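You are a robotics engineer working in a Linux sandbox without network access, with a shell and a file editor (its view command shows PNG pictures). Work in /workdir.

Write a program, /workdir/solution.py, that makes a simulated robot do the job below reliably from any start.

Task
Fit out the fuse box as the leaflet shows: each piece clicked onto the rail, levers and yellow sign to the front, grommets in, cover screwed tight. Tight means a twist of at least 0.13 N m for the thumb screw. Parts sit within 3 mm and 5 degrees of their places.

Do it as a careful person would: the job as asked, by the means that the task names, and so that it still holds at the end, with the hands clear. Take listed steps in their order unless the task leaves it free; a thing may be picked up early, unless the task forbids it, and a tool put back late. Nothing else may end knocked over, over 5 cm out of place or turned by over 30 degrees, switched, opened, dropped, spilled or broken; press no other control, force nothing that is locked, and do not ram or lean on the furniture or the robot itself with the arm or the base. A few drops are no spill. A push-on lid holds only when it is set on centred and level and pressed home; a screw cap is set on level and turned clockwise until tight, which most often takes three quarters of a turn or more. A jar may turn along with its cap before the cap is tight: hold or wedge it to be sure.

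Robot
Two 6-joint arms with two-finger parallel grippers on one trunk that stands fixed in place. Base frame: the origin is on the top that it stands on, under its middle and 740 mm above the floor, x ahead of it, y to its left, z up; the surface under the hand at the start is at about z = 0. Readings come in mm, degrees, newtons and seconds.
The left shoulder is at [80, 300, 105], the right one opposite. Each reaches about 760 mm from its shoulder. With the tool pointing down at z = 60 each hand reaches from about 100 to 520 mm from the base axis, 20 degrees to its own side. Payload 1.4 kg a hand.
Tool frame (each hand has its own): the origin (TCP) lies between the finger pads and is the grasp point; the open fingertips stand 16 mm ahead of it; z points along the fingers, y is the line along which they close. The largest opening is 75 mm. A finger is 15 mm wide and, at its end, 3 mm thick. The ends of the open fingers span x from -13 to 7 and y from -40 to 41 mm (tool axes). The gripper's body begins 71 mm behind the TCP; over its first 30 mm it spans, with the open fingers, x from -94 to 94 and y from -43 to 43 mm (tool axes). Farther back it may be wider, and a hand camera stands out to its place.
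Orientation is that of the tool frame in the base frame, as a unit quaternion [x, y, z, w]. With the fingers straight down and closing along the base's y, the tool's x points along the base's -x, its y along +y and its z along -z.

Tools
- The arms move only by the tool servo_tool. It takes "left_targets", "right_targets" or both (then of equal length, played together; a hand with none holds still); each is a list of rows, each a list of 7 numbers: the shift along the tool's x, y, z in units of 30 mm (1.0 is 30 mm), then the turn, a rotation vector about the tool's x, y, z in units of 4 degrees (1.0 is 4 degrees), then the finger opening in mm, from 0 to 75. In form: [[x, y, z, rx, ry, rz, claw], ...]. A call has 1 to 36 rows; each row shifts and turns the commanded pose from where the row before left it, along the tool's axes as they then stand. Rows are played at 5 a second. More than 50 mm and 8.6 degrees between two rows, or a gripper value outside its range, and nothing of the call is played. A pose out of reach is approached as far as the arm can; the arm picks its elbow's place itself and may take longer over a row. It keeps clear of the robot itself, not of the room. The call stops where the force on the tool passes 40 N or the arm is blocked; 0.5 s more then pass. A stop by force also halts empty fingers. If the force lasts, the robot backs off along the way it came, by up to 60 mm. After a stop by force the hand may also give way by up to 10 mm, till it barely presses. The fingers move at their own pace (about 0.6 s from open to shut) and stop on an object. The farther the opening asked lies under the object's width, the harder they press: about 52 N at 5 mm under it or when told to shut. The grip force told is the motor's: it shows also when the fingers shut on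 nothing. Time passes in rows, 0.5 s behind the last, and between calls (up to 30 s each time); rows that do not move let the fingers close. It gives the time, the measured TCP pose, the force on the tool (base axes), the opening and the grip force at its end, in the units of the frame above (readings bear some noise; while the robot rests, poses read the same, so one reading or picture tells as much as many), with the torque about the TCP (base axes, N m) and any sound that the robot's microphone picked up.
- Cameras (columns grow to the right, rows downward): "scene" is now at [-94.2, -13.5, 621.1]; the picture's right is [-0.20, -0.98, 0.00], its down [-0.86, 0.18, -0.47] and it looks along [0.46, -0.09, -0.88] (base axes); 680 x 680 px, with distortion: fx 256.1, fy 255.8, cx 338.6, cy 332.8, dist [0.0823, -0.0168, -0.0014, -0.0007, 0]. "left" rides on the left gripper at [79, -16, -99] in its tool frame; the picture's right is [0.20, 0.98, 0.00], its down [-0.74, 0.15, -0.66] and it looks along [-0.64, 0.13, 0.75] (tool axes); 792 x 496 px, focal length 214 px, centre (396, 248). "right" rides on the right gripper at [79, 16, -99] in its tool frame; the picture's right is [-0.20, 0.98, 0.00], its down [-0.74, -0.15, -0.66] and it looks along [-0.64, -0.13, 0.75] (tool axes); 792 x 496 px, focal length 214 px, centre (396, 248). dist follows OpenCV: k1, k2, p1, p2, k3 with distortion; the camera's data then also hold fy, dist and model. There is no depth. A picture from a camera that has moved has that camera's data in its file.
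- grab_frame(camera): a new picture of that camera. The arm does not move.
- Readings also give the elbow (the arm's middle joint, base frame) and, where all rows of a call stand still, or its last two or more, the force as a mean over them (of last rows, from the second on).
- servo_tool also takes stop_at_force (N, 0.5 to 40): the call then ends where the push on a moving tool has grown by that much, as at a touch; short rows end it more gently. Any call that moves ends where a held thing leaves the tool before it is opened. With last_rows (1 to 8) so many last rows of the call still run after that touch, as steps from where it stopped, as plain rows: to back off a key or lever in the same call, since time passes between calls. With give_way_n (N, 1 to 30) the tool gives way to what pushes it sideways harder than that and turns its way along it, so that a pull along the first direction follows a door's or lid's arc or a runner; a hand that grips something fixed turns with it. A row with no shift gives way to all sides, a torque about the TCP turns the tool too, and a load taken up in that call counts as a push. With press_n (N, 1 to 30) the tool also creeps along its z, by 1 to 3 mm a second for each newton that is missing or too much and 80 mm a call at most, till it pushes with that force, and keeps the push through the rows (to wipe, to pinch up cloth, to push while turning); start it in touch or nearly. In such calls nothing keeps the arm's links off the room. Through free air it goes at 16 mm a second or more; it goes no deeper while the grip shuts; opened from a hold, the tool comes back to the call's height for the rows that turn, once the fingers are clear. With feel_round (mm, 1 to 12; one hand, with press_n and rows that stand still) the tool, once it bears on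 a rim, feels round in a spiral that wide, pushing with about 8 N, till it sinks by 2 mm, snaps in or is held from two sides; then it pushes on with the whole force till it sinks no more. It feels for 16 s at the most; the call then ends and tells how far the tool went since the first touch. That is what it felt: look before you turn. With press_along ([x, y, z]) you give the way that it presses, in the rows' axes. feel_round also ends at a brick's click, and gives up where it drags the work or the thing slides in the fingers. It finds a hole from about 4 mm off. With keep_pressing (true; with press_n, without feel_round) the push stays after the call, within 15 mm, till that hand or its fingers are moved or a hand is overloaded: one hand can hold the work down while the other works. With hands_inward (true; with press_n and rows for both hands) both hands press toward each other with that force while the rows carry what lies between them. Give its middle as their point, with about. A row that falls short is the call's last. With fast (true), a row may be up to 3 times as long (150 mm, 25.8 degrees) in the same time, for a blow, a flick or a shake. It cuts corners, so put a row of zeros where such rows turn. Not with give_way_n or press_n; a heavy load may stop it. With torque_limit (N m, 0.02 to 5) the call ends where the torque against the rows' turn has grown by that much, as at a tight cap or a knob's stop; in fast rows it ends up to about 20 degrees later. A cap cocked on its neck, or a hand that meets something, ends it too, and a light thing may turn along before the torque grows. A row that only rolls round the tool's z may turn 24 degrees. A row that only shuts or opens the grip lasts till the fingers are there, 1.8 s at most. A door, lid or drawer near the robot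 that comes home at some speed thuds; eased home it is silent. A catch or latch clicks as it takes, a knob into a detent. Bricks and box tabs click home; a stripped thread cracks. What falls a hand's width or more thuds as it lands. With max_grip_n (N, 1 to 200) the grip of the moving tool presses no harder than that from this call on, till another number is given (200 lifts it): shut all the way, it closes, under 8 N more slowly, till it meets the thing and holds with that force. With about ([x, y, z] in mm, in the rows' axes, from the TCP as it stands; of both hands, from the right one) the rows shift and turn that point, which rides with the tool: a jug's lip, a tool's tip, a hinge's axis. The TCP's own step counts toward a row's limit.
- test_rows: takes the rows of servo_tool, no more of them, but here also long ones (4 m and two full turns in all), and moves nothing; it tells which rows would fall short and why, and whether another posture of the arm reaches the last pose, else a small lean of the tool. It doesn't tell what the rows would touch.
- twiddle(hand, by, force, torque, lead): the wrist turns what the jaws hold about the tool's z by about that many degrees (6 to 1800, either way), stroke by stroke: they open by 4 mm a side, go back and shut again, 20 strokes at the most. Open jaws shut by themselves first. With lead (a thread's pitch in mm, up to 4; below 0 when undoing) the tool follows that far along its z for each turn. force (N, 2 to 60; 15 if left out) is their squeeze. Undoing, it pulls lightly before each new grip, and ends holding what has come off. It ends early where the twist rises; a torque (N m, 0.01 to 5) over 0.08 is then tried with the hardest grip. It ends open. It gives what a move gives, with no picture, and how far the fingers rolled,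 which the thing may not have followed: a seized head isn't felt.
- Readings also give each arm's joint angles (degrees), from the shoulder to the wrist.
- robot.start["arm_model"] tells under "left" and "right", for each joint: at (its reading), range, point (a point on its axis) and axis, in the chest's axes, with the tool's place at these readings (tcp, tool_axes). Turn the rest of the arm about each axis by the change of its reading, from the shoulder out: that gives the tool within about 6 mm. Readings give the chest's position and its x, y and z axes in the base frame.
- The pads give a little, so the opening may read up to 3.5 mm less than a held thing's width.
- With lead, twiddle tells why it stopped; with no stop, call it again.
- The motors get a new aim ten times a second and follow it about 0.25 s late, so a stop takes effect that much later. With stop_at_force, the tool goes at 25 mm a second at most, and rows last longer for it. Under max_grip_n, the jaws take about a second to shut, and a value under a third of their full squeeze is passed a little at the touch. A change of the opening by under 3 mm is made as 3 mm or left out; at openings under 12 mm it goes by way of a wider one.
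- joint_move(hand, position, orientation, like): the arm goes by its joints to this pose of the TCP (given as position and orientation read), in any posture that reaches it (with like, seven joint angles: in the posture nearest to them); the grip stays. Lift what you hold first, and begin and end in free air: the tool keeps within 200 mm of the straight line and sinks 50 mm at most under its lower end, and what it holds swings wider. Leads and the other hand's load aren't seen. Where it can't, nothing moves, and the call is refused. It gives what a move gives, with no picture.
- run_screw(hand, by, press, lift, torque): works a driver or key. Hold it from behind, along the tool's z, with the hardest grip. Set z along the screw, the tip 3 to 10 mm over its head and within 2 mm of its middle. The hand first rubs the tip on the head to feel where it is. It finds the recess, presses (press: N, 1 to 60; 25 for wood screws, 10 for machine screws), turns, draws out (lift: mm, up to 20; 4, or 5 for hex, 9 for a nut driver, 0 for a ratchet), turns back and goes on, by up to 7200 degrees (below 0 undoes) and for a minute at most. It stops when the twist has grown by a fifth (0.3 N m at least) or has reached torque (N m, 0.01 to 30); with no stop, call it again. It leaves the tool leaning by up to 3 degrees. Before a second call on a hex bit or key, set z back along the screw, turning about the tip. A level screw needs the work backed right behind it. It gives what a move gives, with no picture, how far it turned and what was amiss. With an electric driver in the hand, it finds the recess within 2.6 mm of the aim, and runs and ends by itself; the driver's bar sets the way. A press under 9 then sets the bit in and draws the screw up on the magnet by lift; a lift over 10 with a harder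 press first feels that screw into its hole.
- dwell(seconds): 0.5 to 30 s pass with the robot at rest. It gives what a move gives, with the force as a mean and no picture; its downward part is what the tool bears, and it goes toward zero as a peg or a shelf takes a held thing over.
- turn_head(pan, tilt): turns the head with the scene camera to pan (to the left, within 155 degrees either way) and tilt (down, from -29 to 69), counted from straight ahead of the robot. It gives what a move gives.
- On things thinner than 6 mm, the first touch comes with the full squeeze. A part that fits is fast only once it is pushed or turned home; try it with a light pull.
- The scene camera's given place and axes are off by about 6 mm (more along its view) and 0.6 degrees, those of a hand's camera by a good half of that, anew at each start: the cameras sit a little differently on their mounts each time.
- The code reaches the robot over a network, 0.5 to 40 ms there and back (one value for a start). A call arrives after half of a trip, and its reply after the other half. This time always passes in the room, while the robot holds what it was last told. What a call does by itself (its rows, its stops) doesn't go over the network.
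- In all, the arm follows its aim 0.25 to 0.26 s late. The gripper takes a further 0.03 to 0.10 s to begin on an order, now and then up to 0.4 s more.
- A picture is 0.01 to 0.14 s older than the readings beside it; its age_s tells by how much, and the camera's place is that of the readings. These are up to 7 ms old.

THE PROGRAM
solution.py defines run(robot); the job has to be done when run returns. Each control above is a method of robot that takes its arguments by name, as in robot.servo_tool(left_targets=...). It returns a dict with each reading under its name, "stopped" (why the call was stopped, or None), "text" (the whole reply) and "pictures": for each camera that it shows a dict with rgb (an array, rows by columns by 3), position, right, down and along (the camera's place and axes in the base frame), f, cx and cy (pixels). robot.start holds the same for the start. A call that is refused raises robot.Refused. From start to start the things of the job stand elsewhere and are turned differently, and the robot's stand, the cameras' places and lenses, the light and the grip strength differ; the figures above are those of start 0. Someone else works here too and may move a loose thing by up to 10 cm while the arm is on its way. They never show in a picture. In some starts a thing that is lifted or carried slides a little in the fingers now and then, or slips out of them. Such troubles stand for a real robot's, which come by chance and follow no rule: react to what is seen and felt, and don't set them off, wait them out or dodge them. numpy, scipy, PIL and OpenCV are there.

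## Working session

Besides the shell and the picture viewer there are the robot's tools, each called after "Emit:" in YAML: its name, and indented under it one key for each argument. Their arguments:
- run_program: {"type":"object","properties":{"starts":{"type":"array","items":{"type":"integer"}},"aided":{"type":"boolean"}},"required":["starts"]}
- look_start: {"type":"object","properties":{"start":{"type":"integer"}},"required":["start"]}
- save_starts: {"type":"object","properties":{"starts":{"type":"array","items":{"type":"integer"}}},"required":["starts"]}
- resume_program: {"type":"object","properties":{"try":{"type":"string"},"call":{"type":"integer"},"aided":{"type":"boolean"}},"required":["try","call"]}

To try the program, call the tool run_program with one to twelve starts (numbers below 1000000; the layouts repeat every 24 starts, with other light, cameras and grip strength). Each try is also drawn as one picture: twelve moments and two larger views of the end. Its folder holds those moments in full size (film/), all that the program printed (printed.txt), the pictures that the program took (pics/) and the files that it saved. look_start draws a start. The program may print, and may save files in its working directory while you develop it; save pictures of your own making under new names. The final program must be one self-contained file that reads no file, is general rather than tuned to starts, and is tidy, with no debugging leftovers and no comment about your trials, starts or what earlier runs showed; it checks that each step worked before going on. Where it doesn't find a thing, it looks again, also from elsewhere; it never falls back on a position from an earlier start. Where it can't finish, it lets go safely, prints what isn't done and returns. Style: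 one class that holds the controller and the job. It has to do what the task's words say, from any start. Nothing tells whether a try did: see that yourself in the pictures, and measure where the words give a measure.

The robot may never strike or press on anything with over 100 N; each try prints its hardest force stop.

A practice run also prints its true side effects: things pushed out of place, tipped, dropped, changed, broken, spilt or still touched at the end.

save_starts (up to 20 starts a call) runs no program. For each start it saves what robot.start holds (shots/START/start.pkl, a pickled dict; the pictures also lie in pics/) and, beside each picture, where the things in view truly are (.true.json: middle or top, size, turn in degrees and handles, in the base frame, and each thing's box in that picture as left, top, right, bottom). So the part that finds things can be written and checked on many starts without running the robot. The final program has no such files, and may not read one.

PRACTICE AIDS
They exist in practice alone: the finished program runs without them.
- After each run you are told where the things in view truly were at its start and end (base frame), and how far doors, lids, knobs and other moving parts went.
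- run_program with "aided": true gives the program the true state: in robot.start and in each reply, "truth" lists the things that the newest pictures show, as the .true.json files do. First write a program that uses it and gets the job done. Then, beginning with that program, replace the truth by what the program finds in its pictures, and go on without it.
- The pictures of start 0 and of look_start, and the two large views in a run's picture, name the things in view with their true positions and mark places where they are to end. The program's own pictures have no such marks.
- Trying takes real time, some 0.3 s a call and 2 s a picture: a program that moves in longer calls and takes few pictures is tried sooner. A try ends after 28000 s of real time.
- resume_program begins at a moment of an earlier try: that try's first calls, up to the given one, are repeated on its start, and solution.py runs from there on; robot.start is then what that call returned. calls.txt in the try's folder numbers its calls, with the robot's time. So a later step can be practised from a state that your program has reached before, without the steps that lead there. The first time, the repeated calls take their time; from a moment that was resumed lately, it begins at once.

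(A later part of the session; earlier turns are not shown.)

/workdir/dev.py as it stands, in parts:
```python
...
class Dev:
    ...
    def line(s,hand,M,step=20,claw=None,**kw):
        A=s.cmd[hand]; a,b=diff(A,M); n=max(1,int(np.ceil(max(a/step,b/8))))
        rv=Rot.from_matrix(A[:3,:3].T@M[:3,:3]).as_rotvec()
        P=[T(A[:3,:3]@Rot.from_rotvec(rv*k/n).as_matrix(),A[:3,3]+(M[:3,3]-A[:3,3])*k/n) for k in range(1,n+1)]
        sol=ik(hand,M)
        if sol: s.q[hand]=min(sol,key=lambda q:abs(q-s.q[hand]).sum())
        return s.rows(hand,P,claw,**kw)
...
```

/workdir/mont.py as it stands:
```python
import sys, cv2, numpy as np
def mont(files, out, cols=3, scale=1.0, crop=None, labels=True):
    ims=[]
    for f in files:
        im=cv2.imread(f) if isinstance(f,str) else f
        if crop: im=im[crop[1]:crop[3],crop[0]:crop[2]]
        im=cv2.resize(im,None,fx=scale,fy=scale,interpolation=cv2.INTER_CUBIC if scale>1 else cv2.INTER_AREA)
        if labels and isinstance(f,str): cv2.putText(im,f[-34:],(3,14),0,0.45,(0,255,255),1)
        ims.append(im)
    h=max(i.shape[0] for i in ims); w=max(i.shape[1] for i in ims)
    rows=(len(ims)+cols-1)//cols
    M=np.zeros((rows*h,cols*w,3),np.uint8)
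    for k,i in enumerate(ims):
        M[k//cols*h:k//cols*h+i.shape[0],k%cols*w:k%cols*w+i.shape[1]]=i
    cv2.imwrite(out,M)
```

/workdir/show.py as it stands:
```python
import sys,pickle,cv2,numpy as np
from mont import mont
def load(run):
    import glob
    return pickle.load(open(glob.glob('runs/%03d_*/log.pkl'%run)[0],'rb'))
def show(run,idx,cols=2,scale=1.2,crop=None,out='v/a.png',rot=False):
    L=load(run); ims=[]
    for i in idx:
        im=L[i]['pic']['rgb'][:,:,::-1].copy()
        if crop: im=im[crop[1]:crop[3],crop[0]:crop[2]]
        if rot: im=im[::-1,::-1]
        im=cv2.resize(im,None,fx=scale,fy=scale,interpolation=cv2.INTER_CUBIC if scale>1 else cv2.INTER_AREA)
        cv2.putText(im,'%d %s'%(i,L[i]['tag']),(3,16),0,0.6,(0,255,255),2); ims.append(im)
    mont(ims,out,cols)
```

View /workdir/v/a.png

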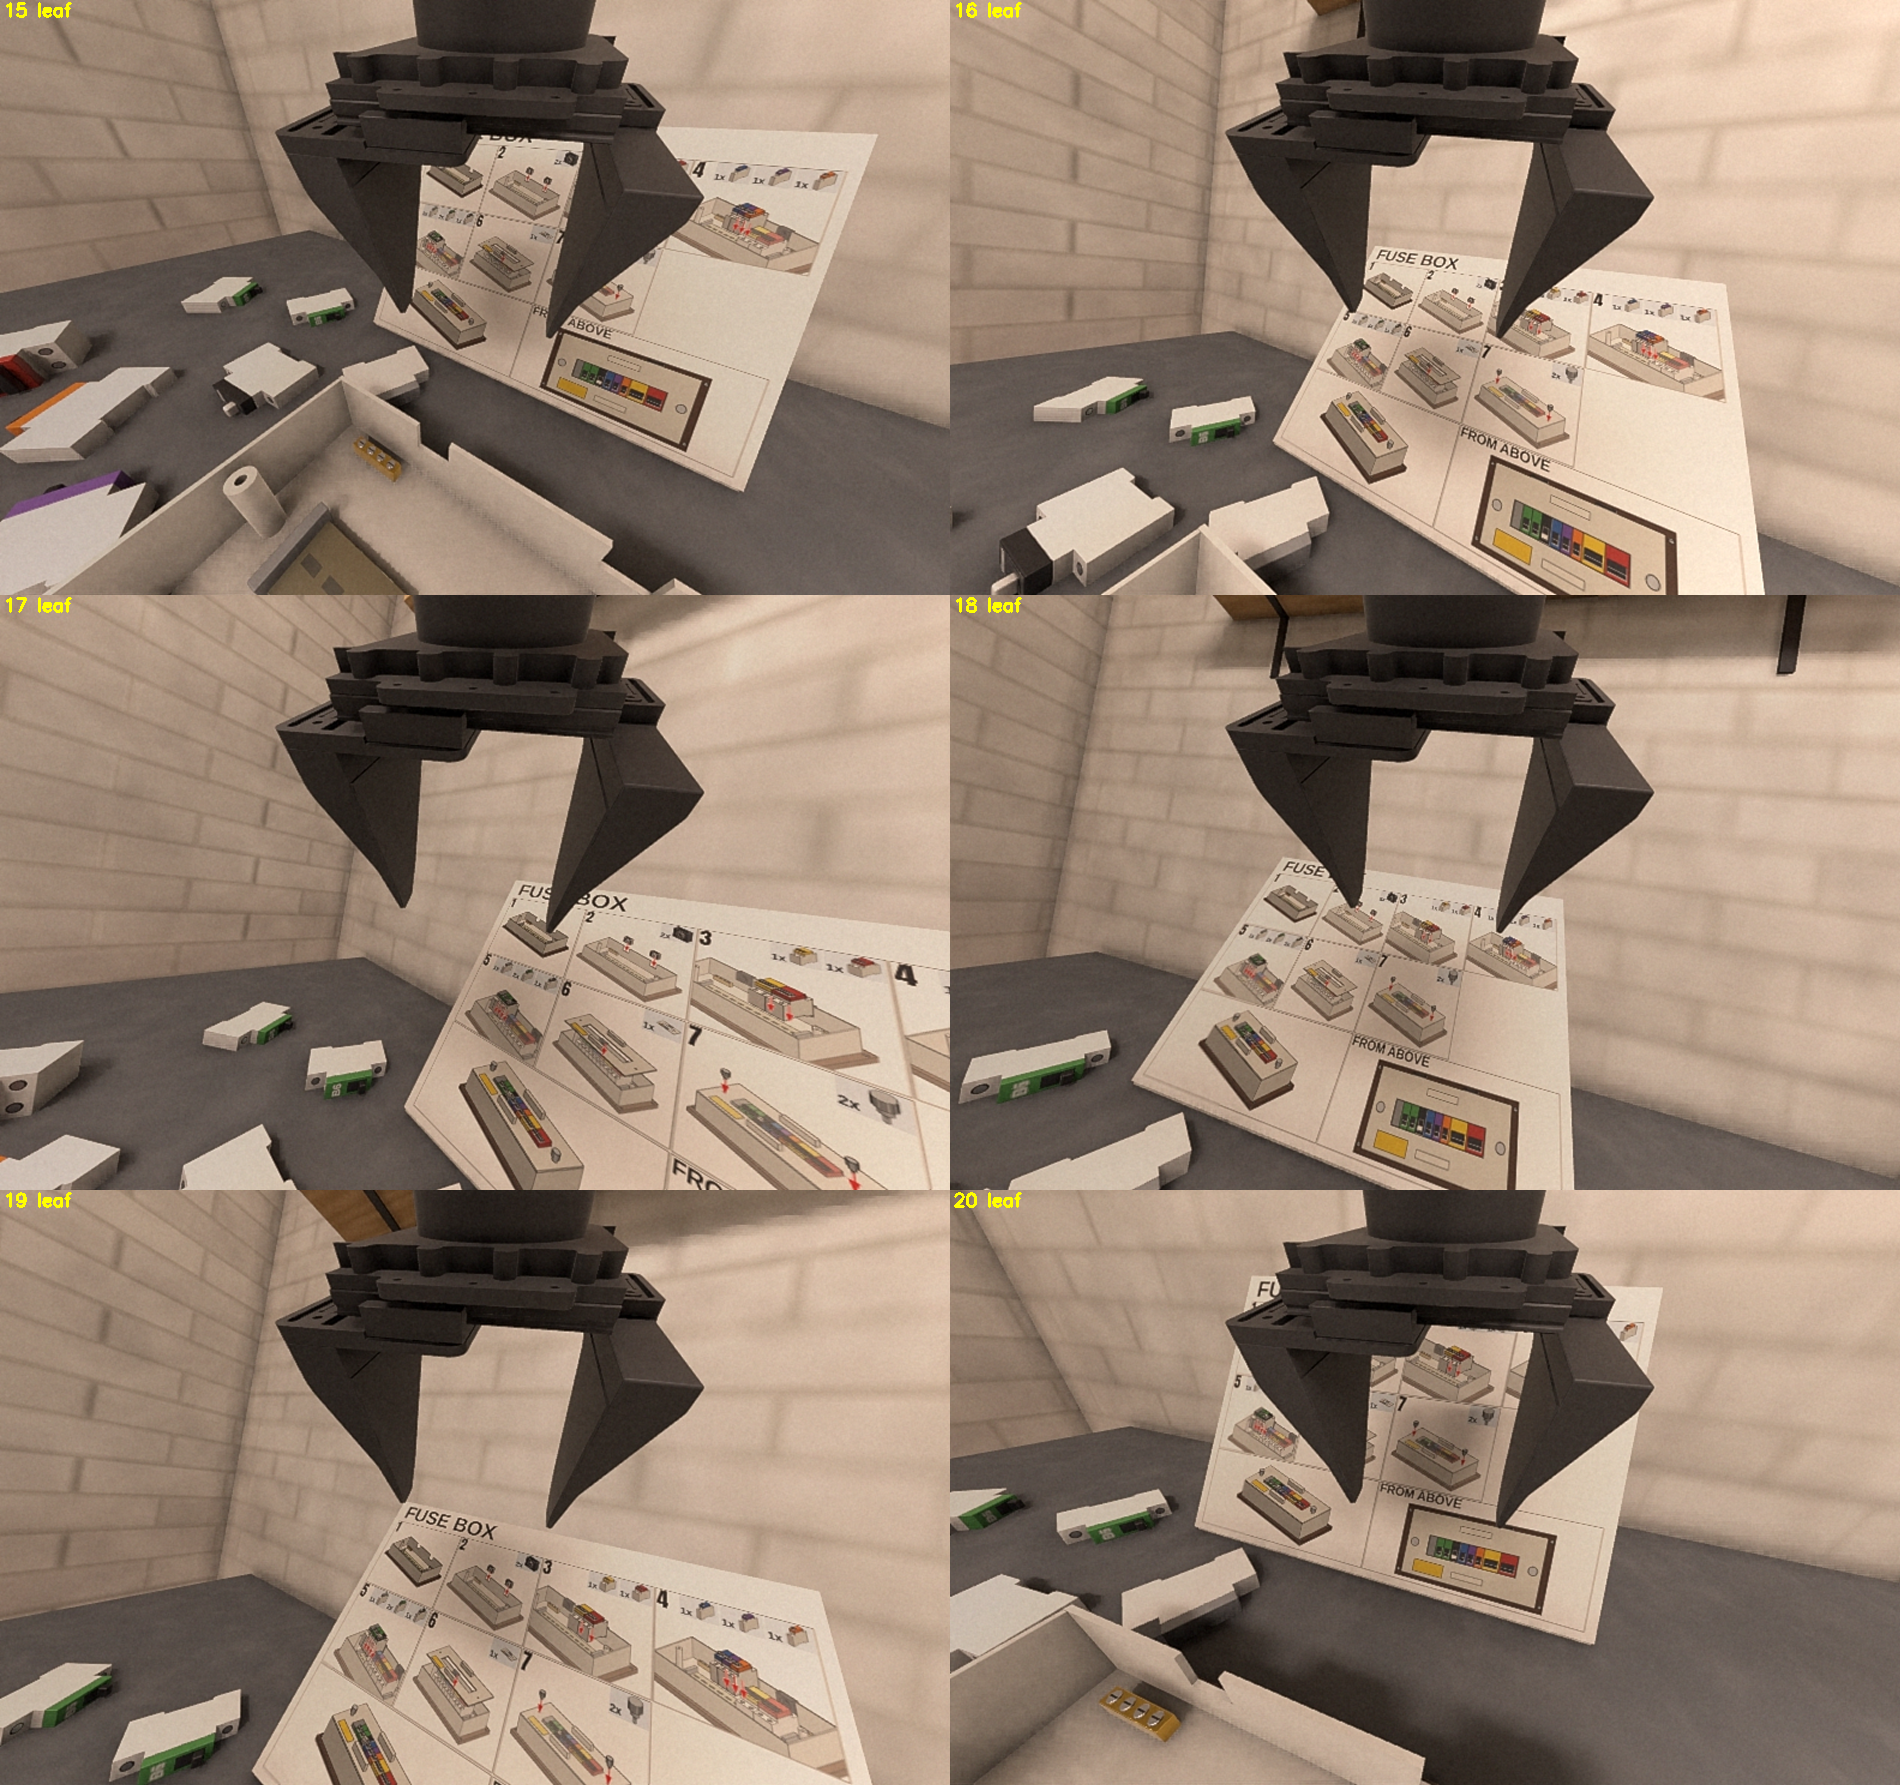

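View /workdir/v/b.png

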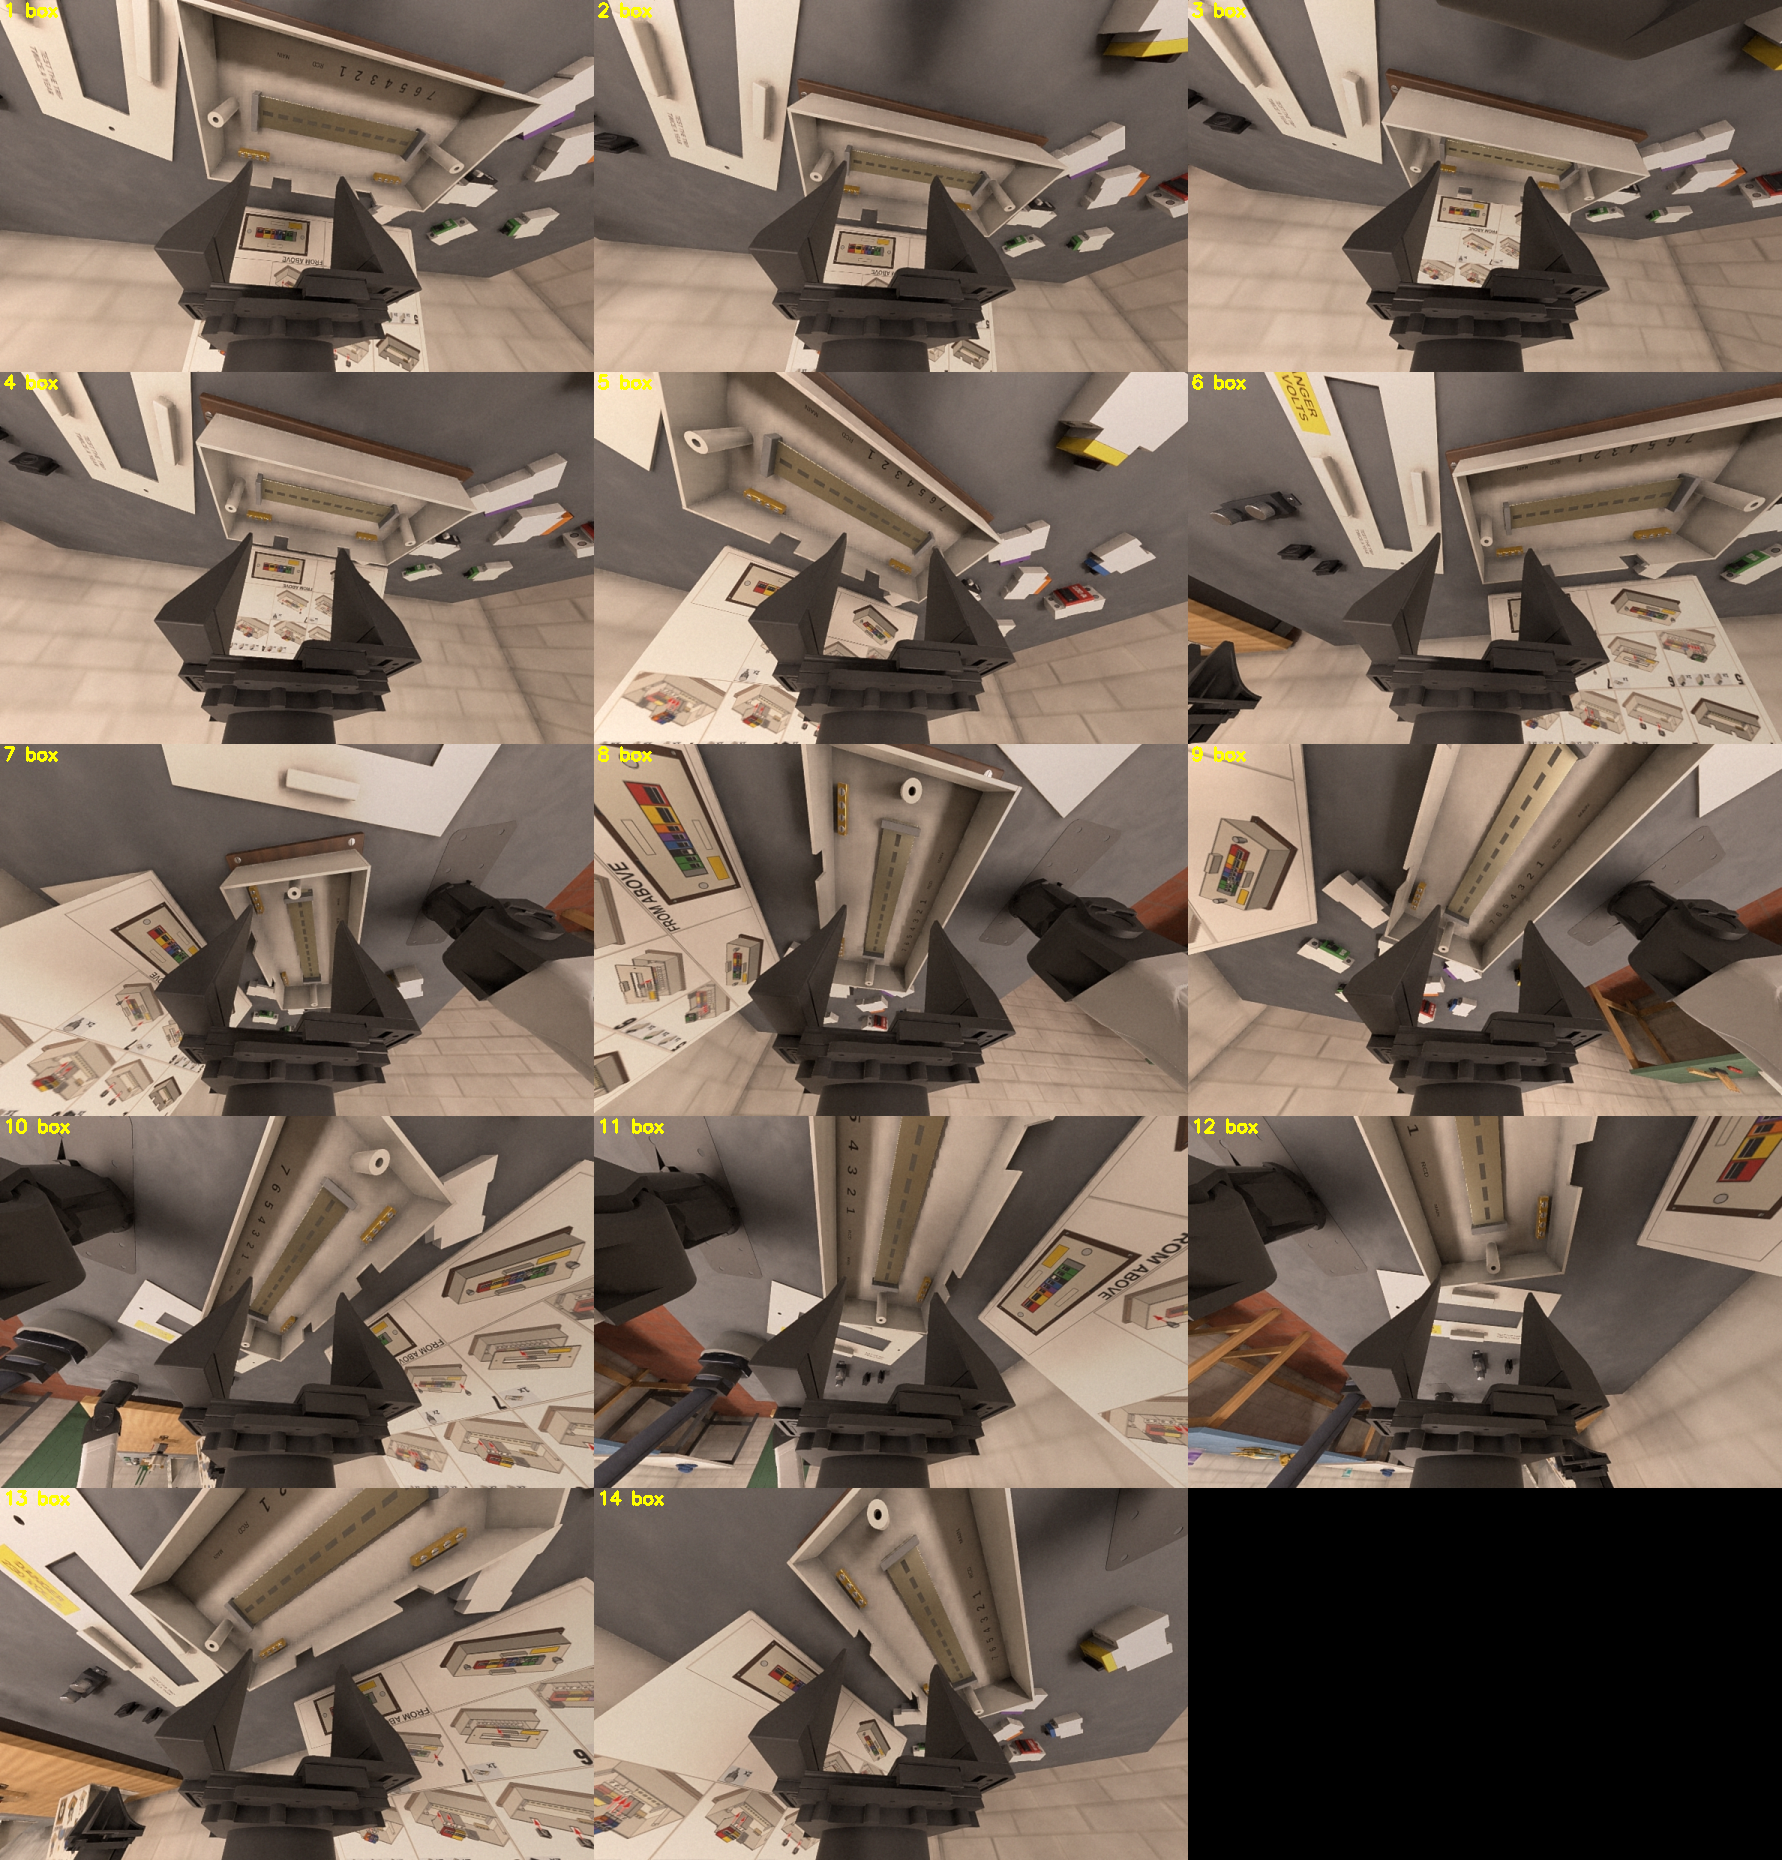

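```bash
cd /workdir; python3 -c "
from show import *
show(5,[23,24,25,26,27,28,29,30,31,32,33,34,35,37,38],3,0.8,crop=(0,0,792,330))
show(5,[41,42,43,44,45,46,47,48,49,50],2,1.15,crop=(0,0,792,300),out='v/b.png')
"
```

```text
(no output)
```

View /workdir/v/a.png

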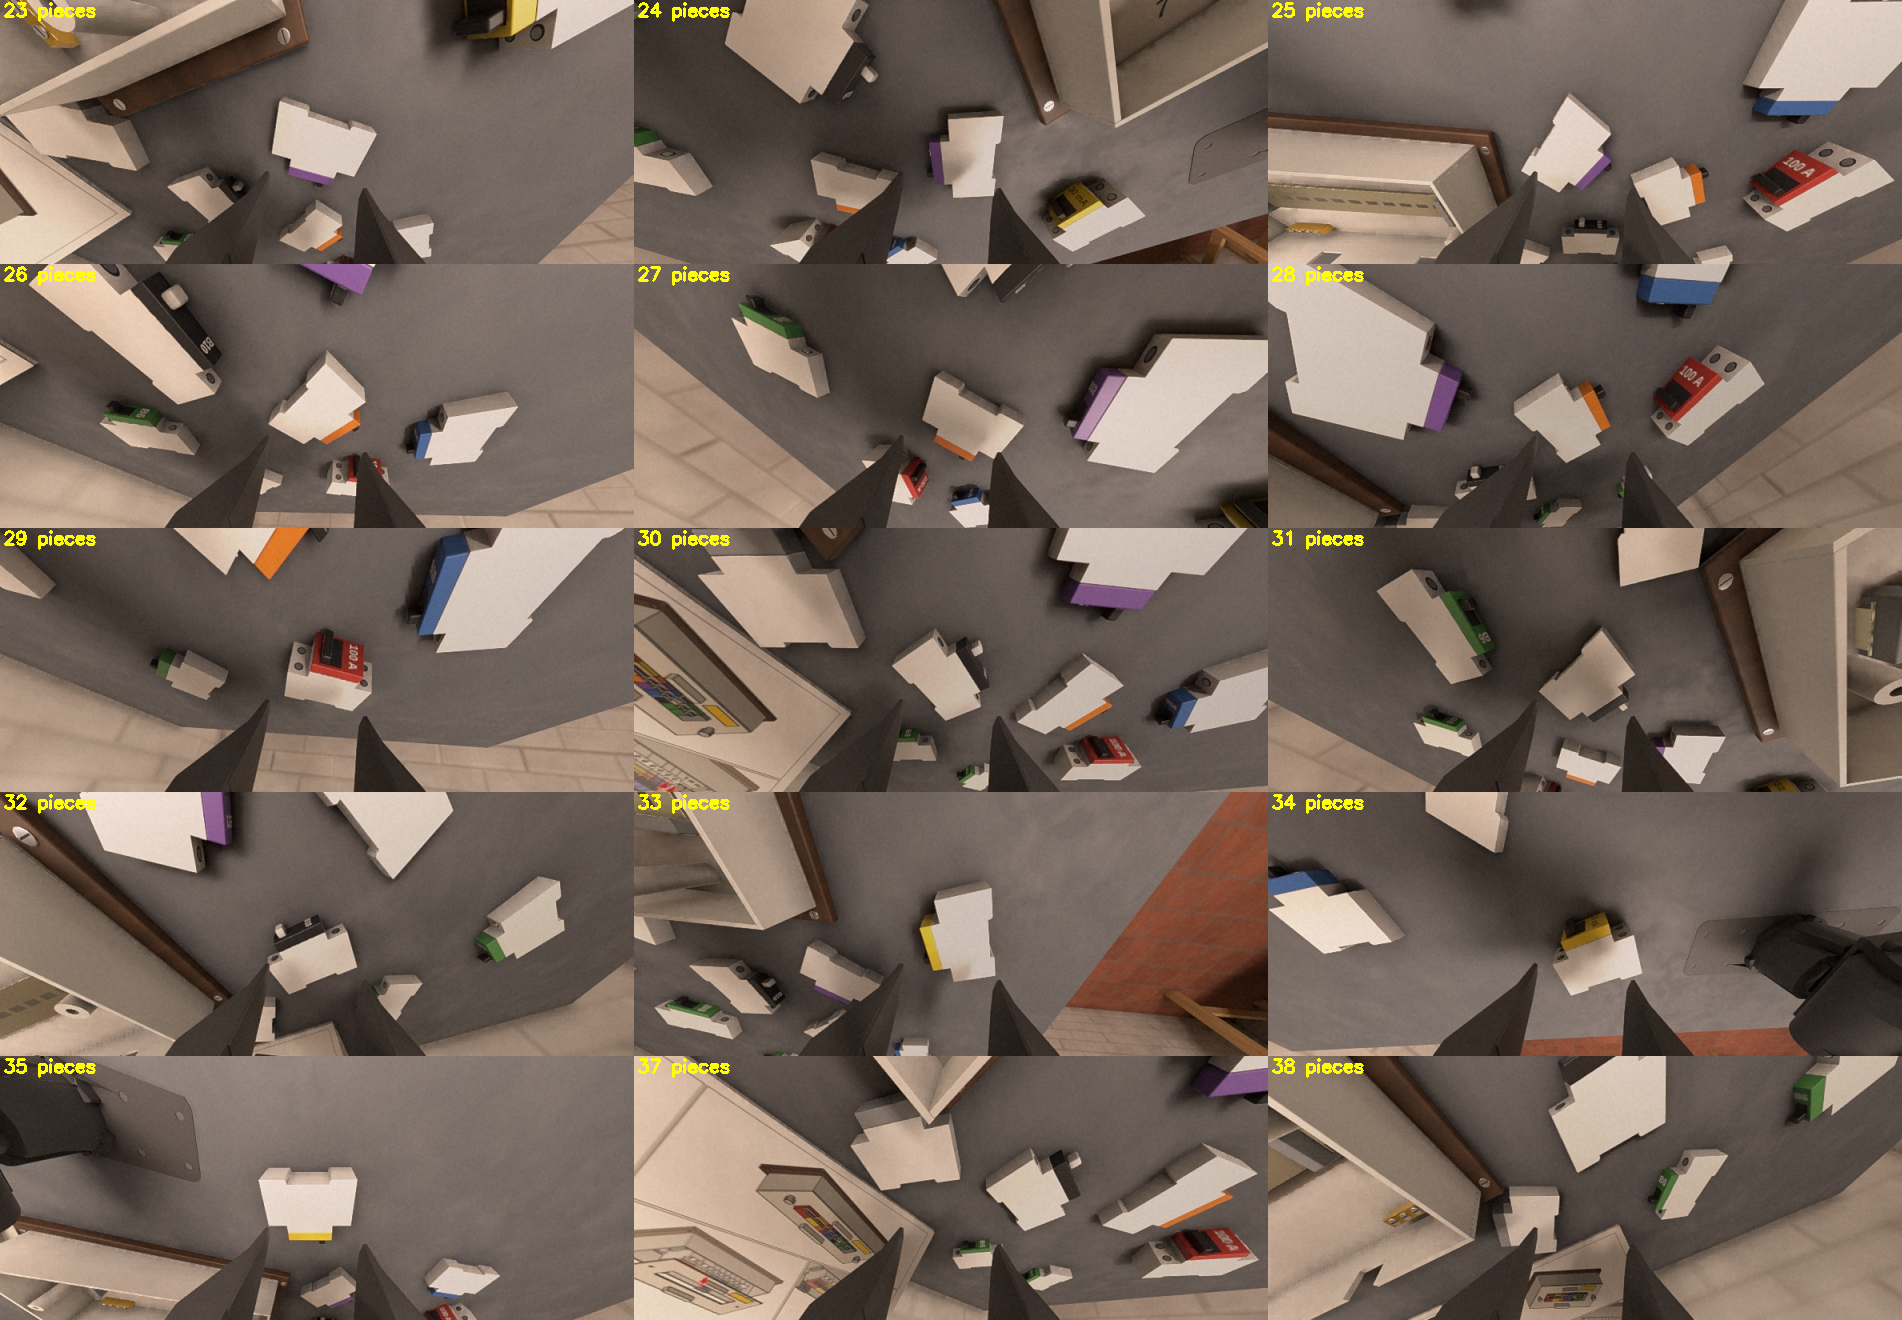

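View /workdir/v/b.png

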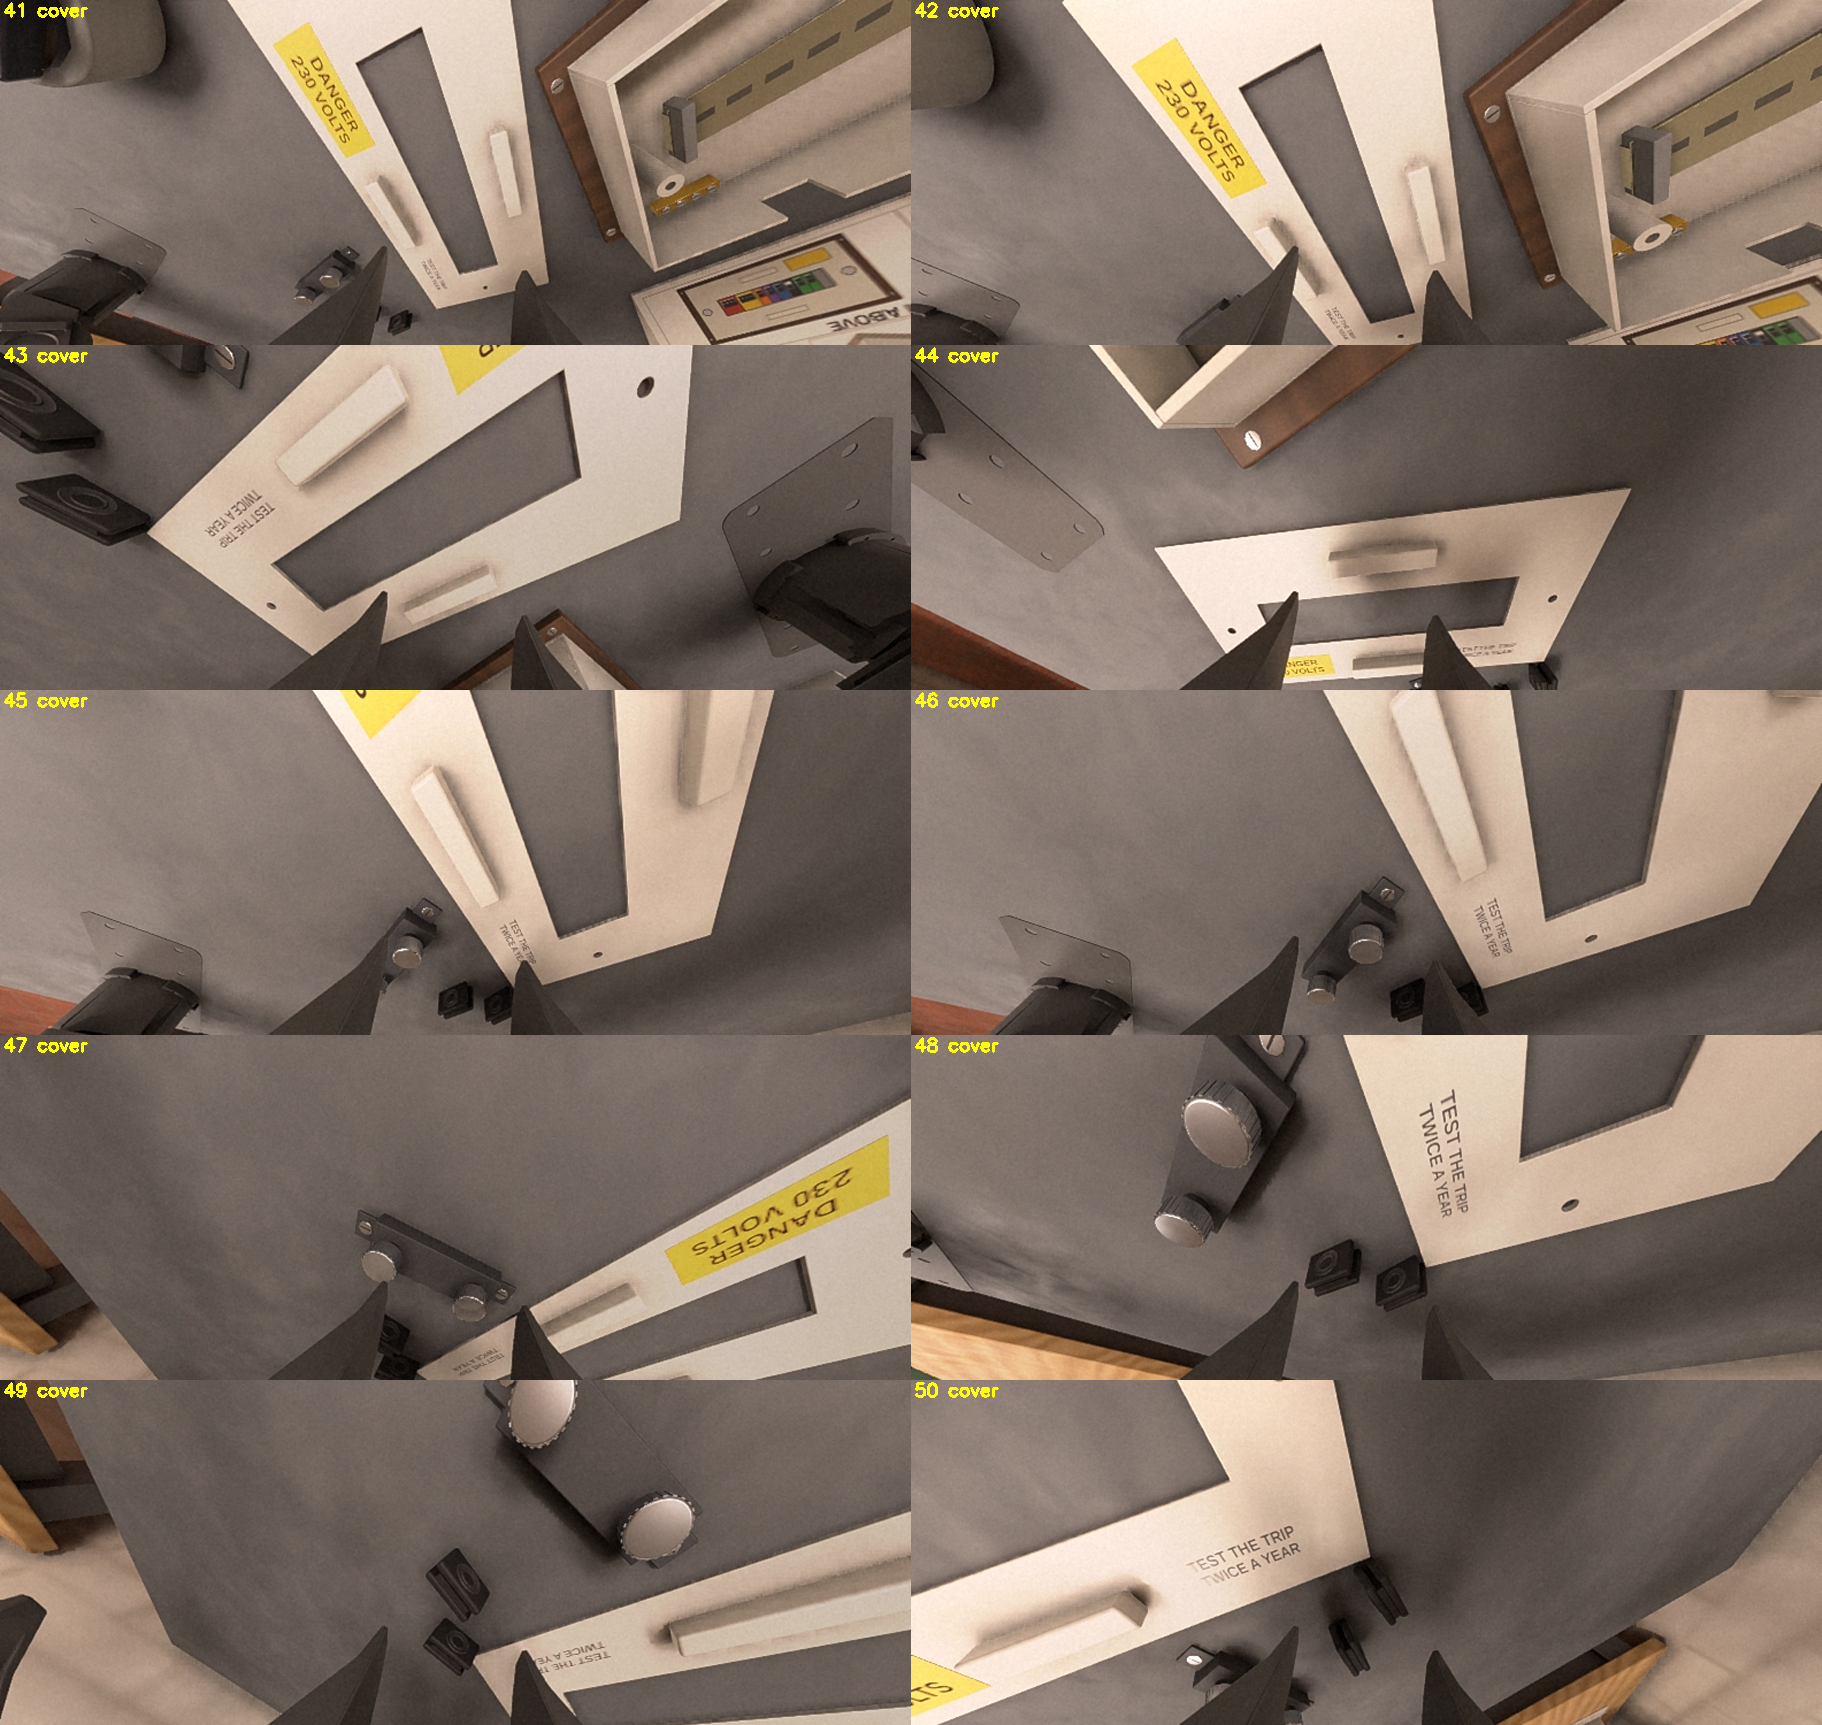

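```bash
cd /workdir; cat >> show.py <<'E'
def zoom(im,crop,s,step=20,lines=None,pts=None):
    x0,y0,x1,y1=crop
    z=cv2.resize(np.ascontiguousarray(im[y0:y1,x0:x1,::-1]),None,fx=s,fy=s,interpolation=cv2.INTER_CUBIC)
    f=lambda p:(int(round((p[0]-x0+.5)*s*16-8)),int(round((p[1]-y0+.5)*s*16-8)))
    if step:
        for x in range((x0//step+1)*step,x1,step):
            X=f((x,0))[0]//16; cv2.line(z,(X,0),(X,8),(0,255,255),1); cv2.putText(z,str(x),(X-12,20),0,0.4,(0,255,255),1)
            for y in range((y0//step+1)*step,y1,step): cv2.circle(z,f((x,y)),16,(255,255,0),-1,shift=4)
        for y in range((y0//step+1)*step,y1,step):
            Y=f((0,y))[1]//16; cv2.line(z,(0,Y),(8,Y),(0,255,255),1); cv2.putText(z,str(y),(10,Y+4),0,0.4,(0,255,255),1)
    for P,c in (pts or []):
        for p in P:
            if abs(p).max()<5000: cv2.circle(z,f(p),18,c,-1,cv2.LINE_AA,shift=4)
    return z
E
python3 -c "
from show import *
L=load(5)
mont([zoom(L[4]['pic']['rgb'],(250,10,660,280),3),zoom(L[1]['pic']['rgb'],(230,10,730,290),2.5)],'v/a.png',1)
mont([zoom(L[8]['pic']['rgb'],(260,0,590,340),3),zoom(L[7]['pic']['rgb'],(280,100,510,360),4)],'v/b.png',2)
"
```

```text
(no output)
```

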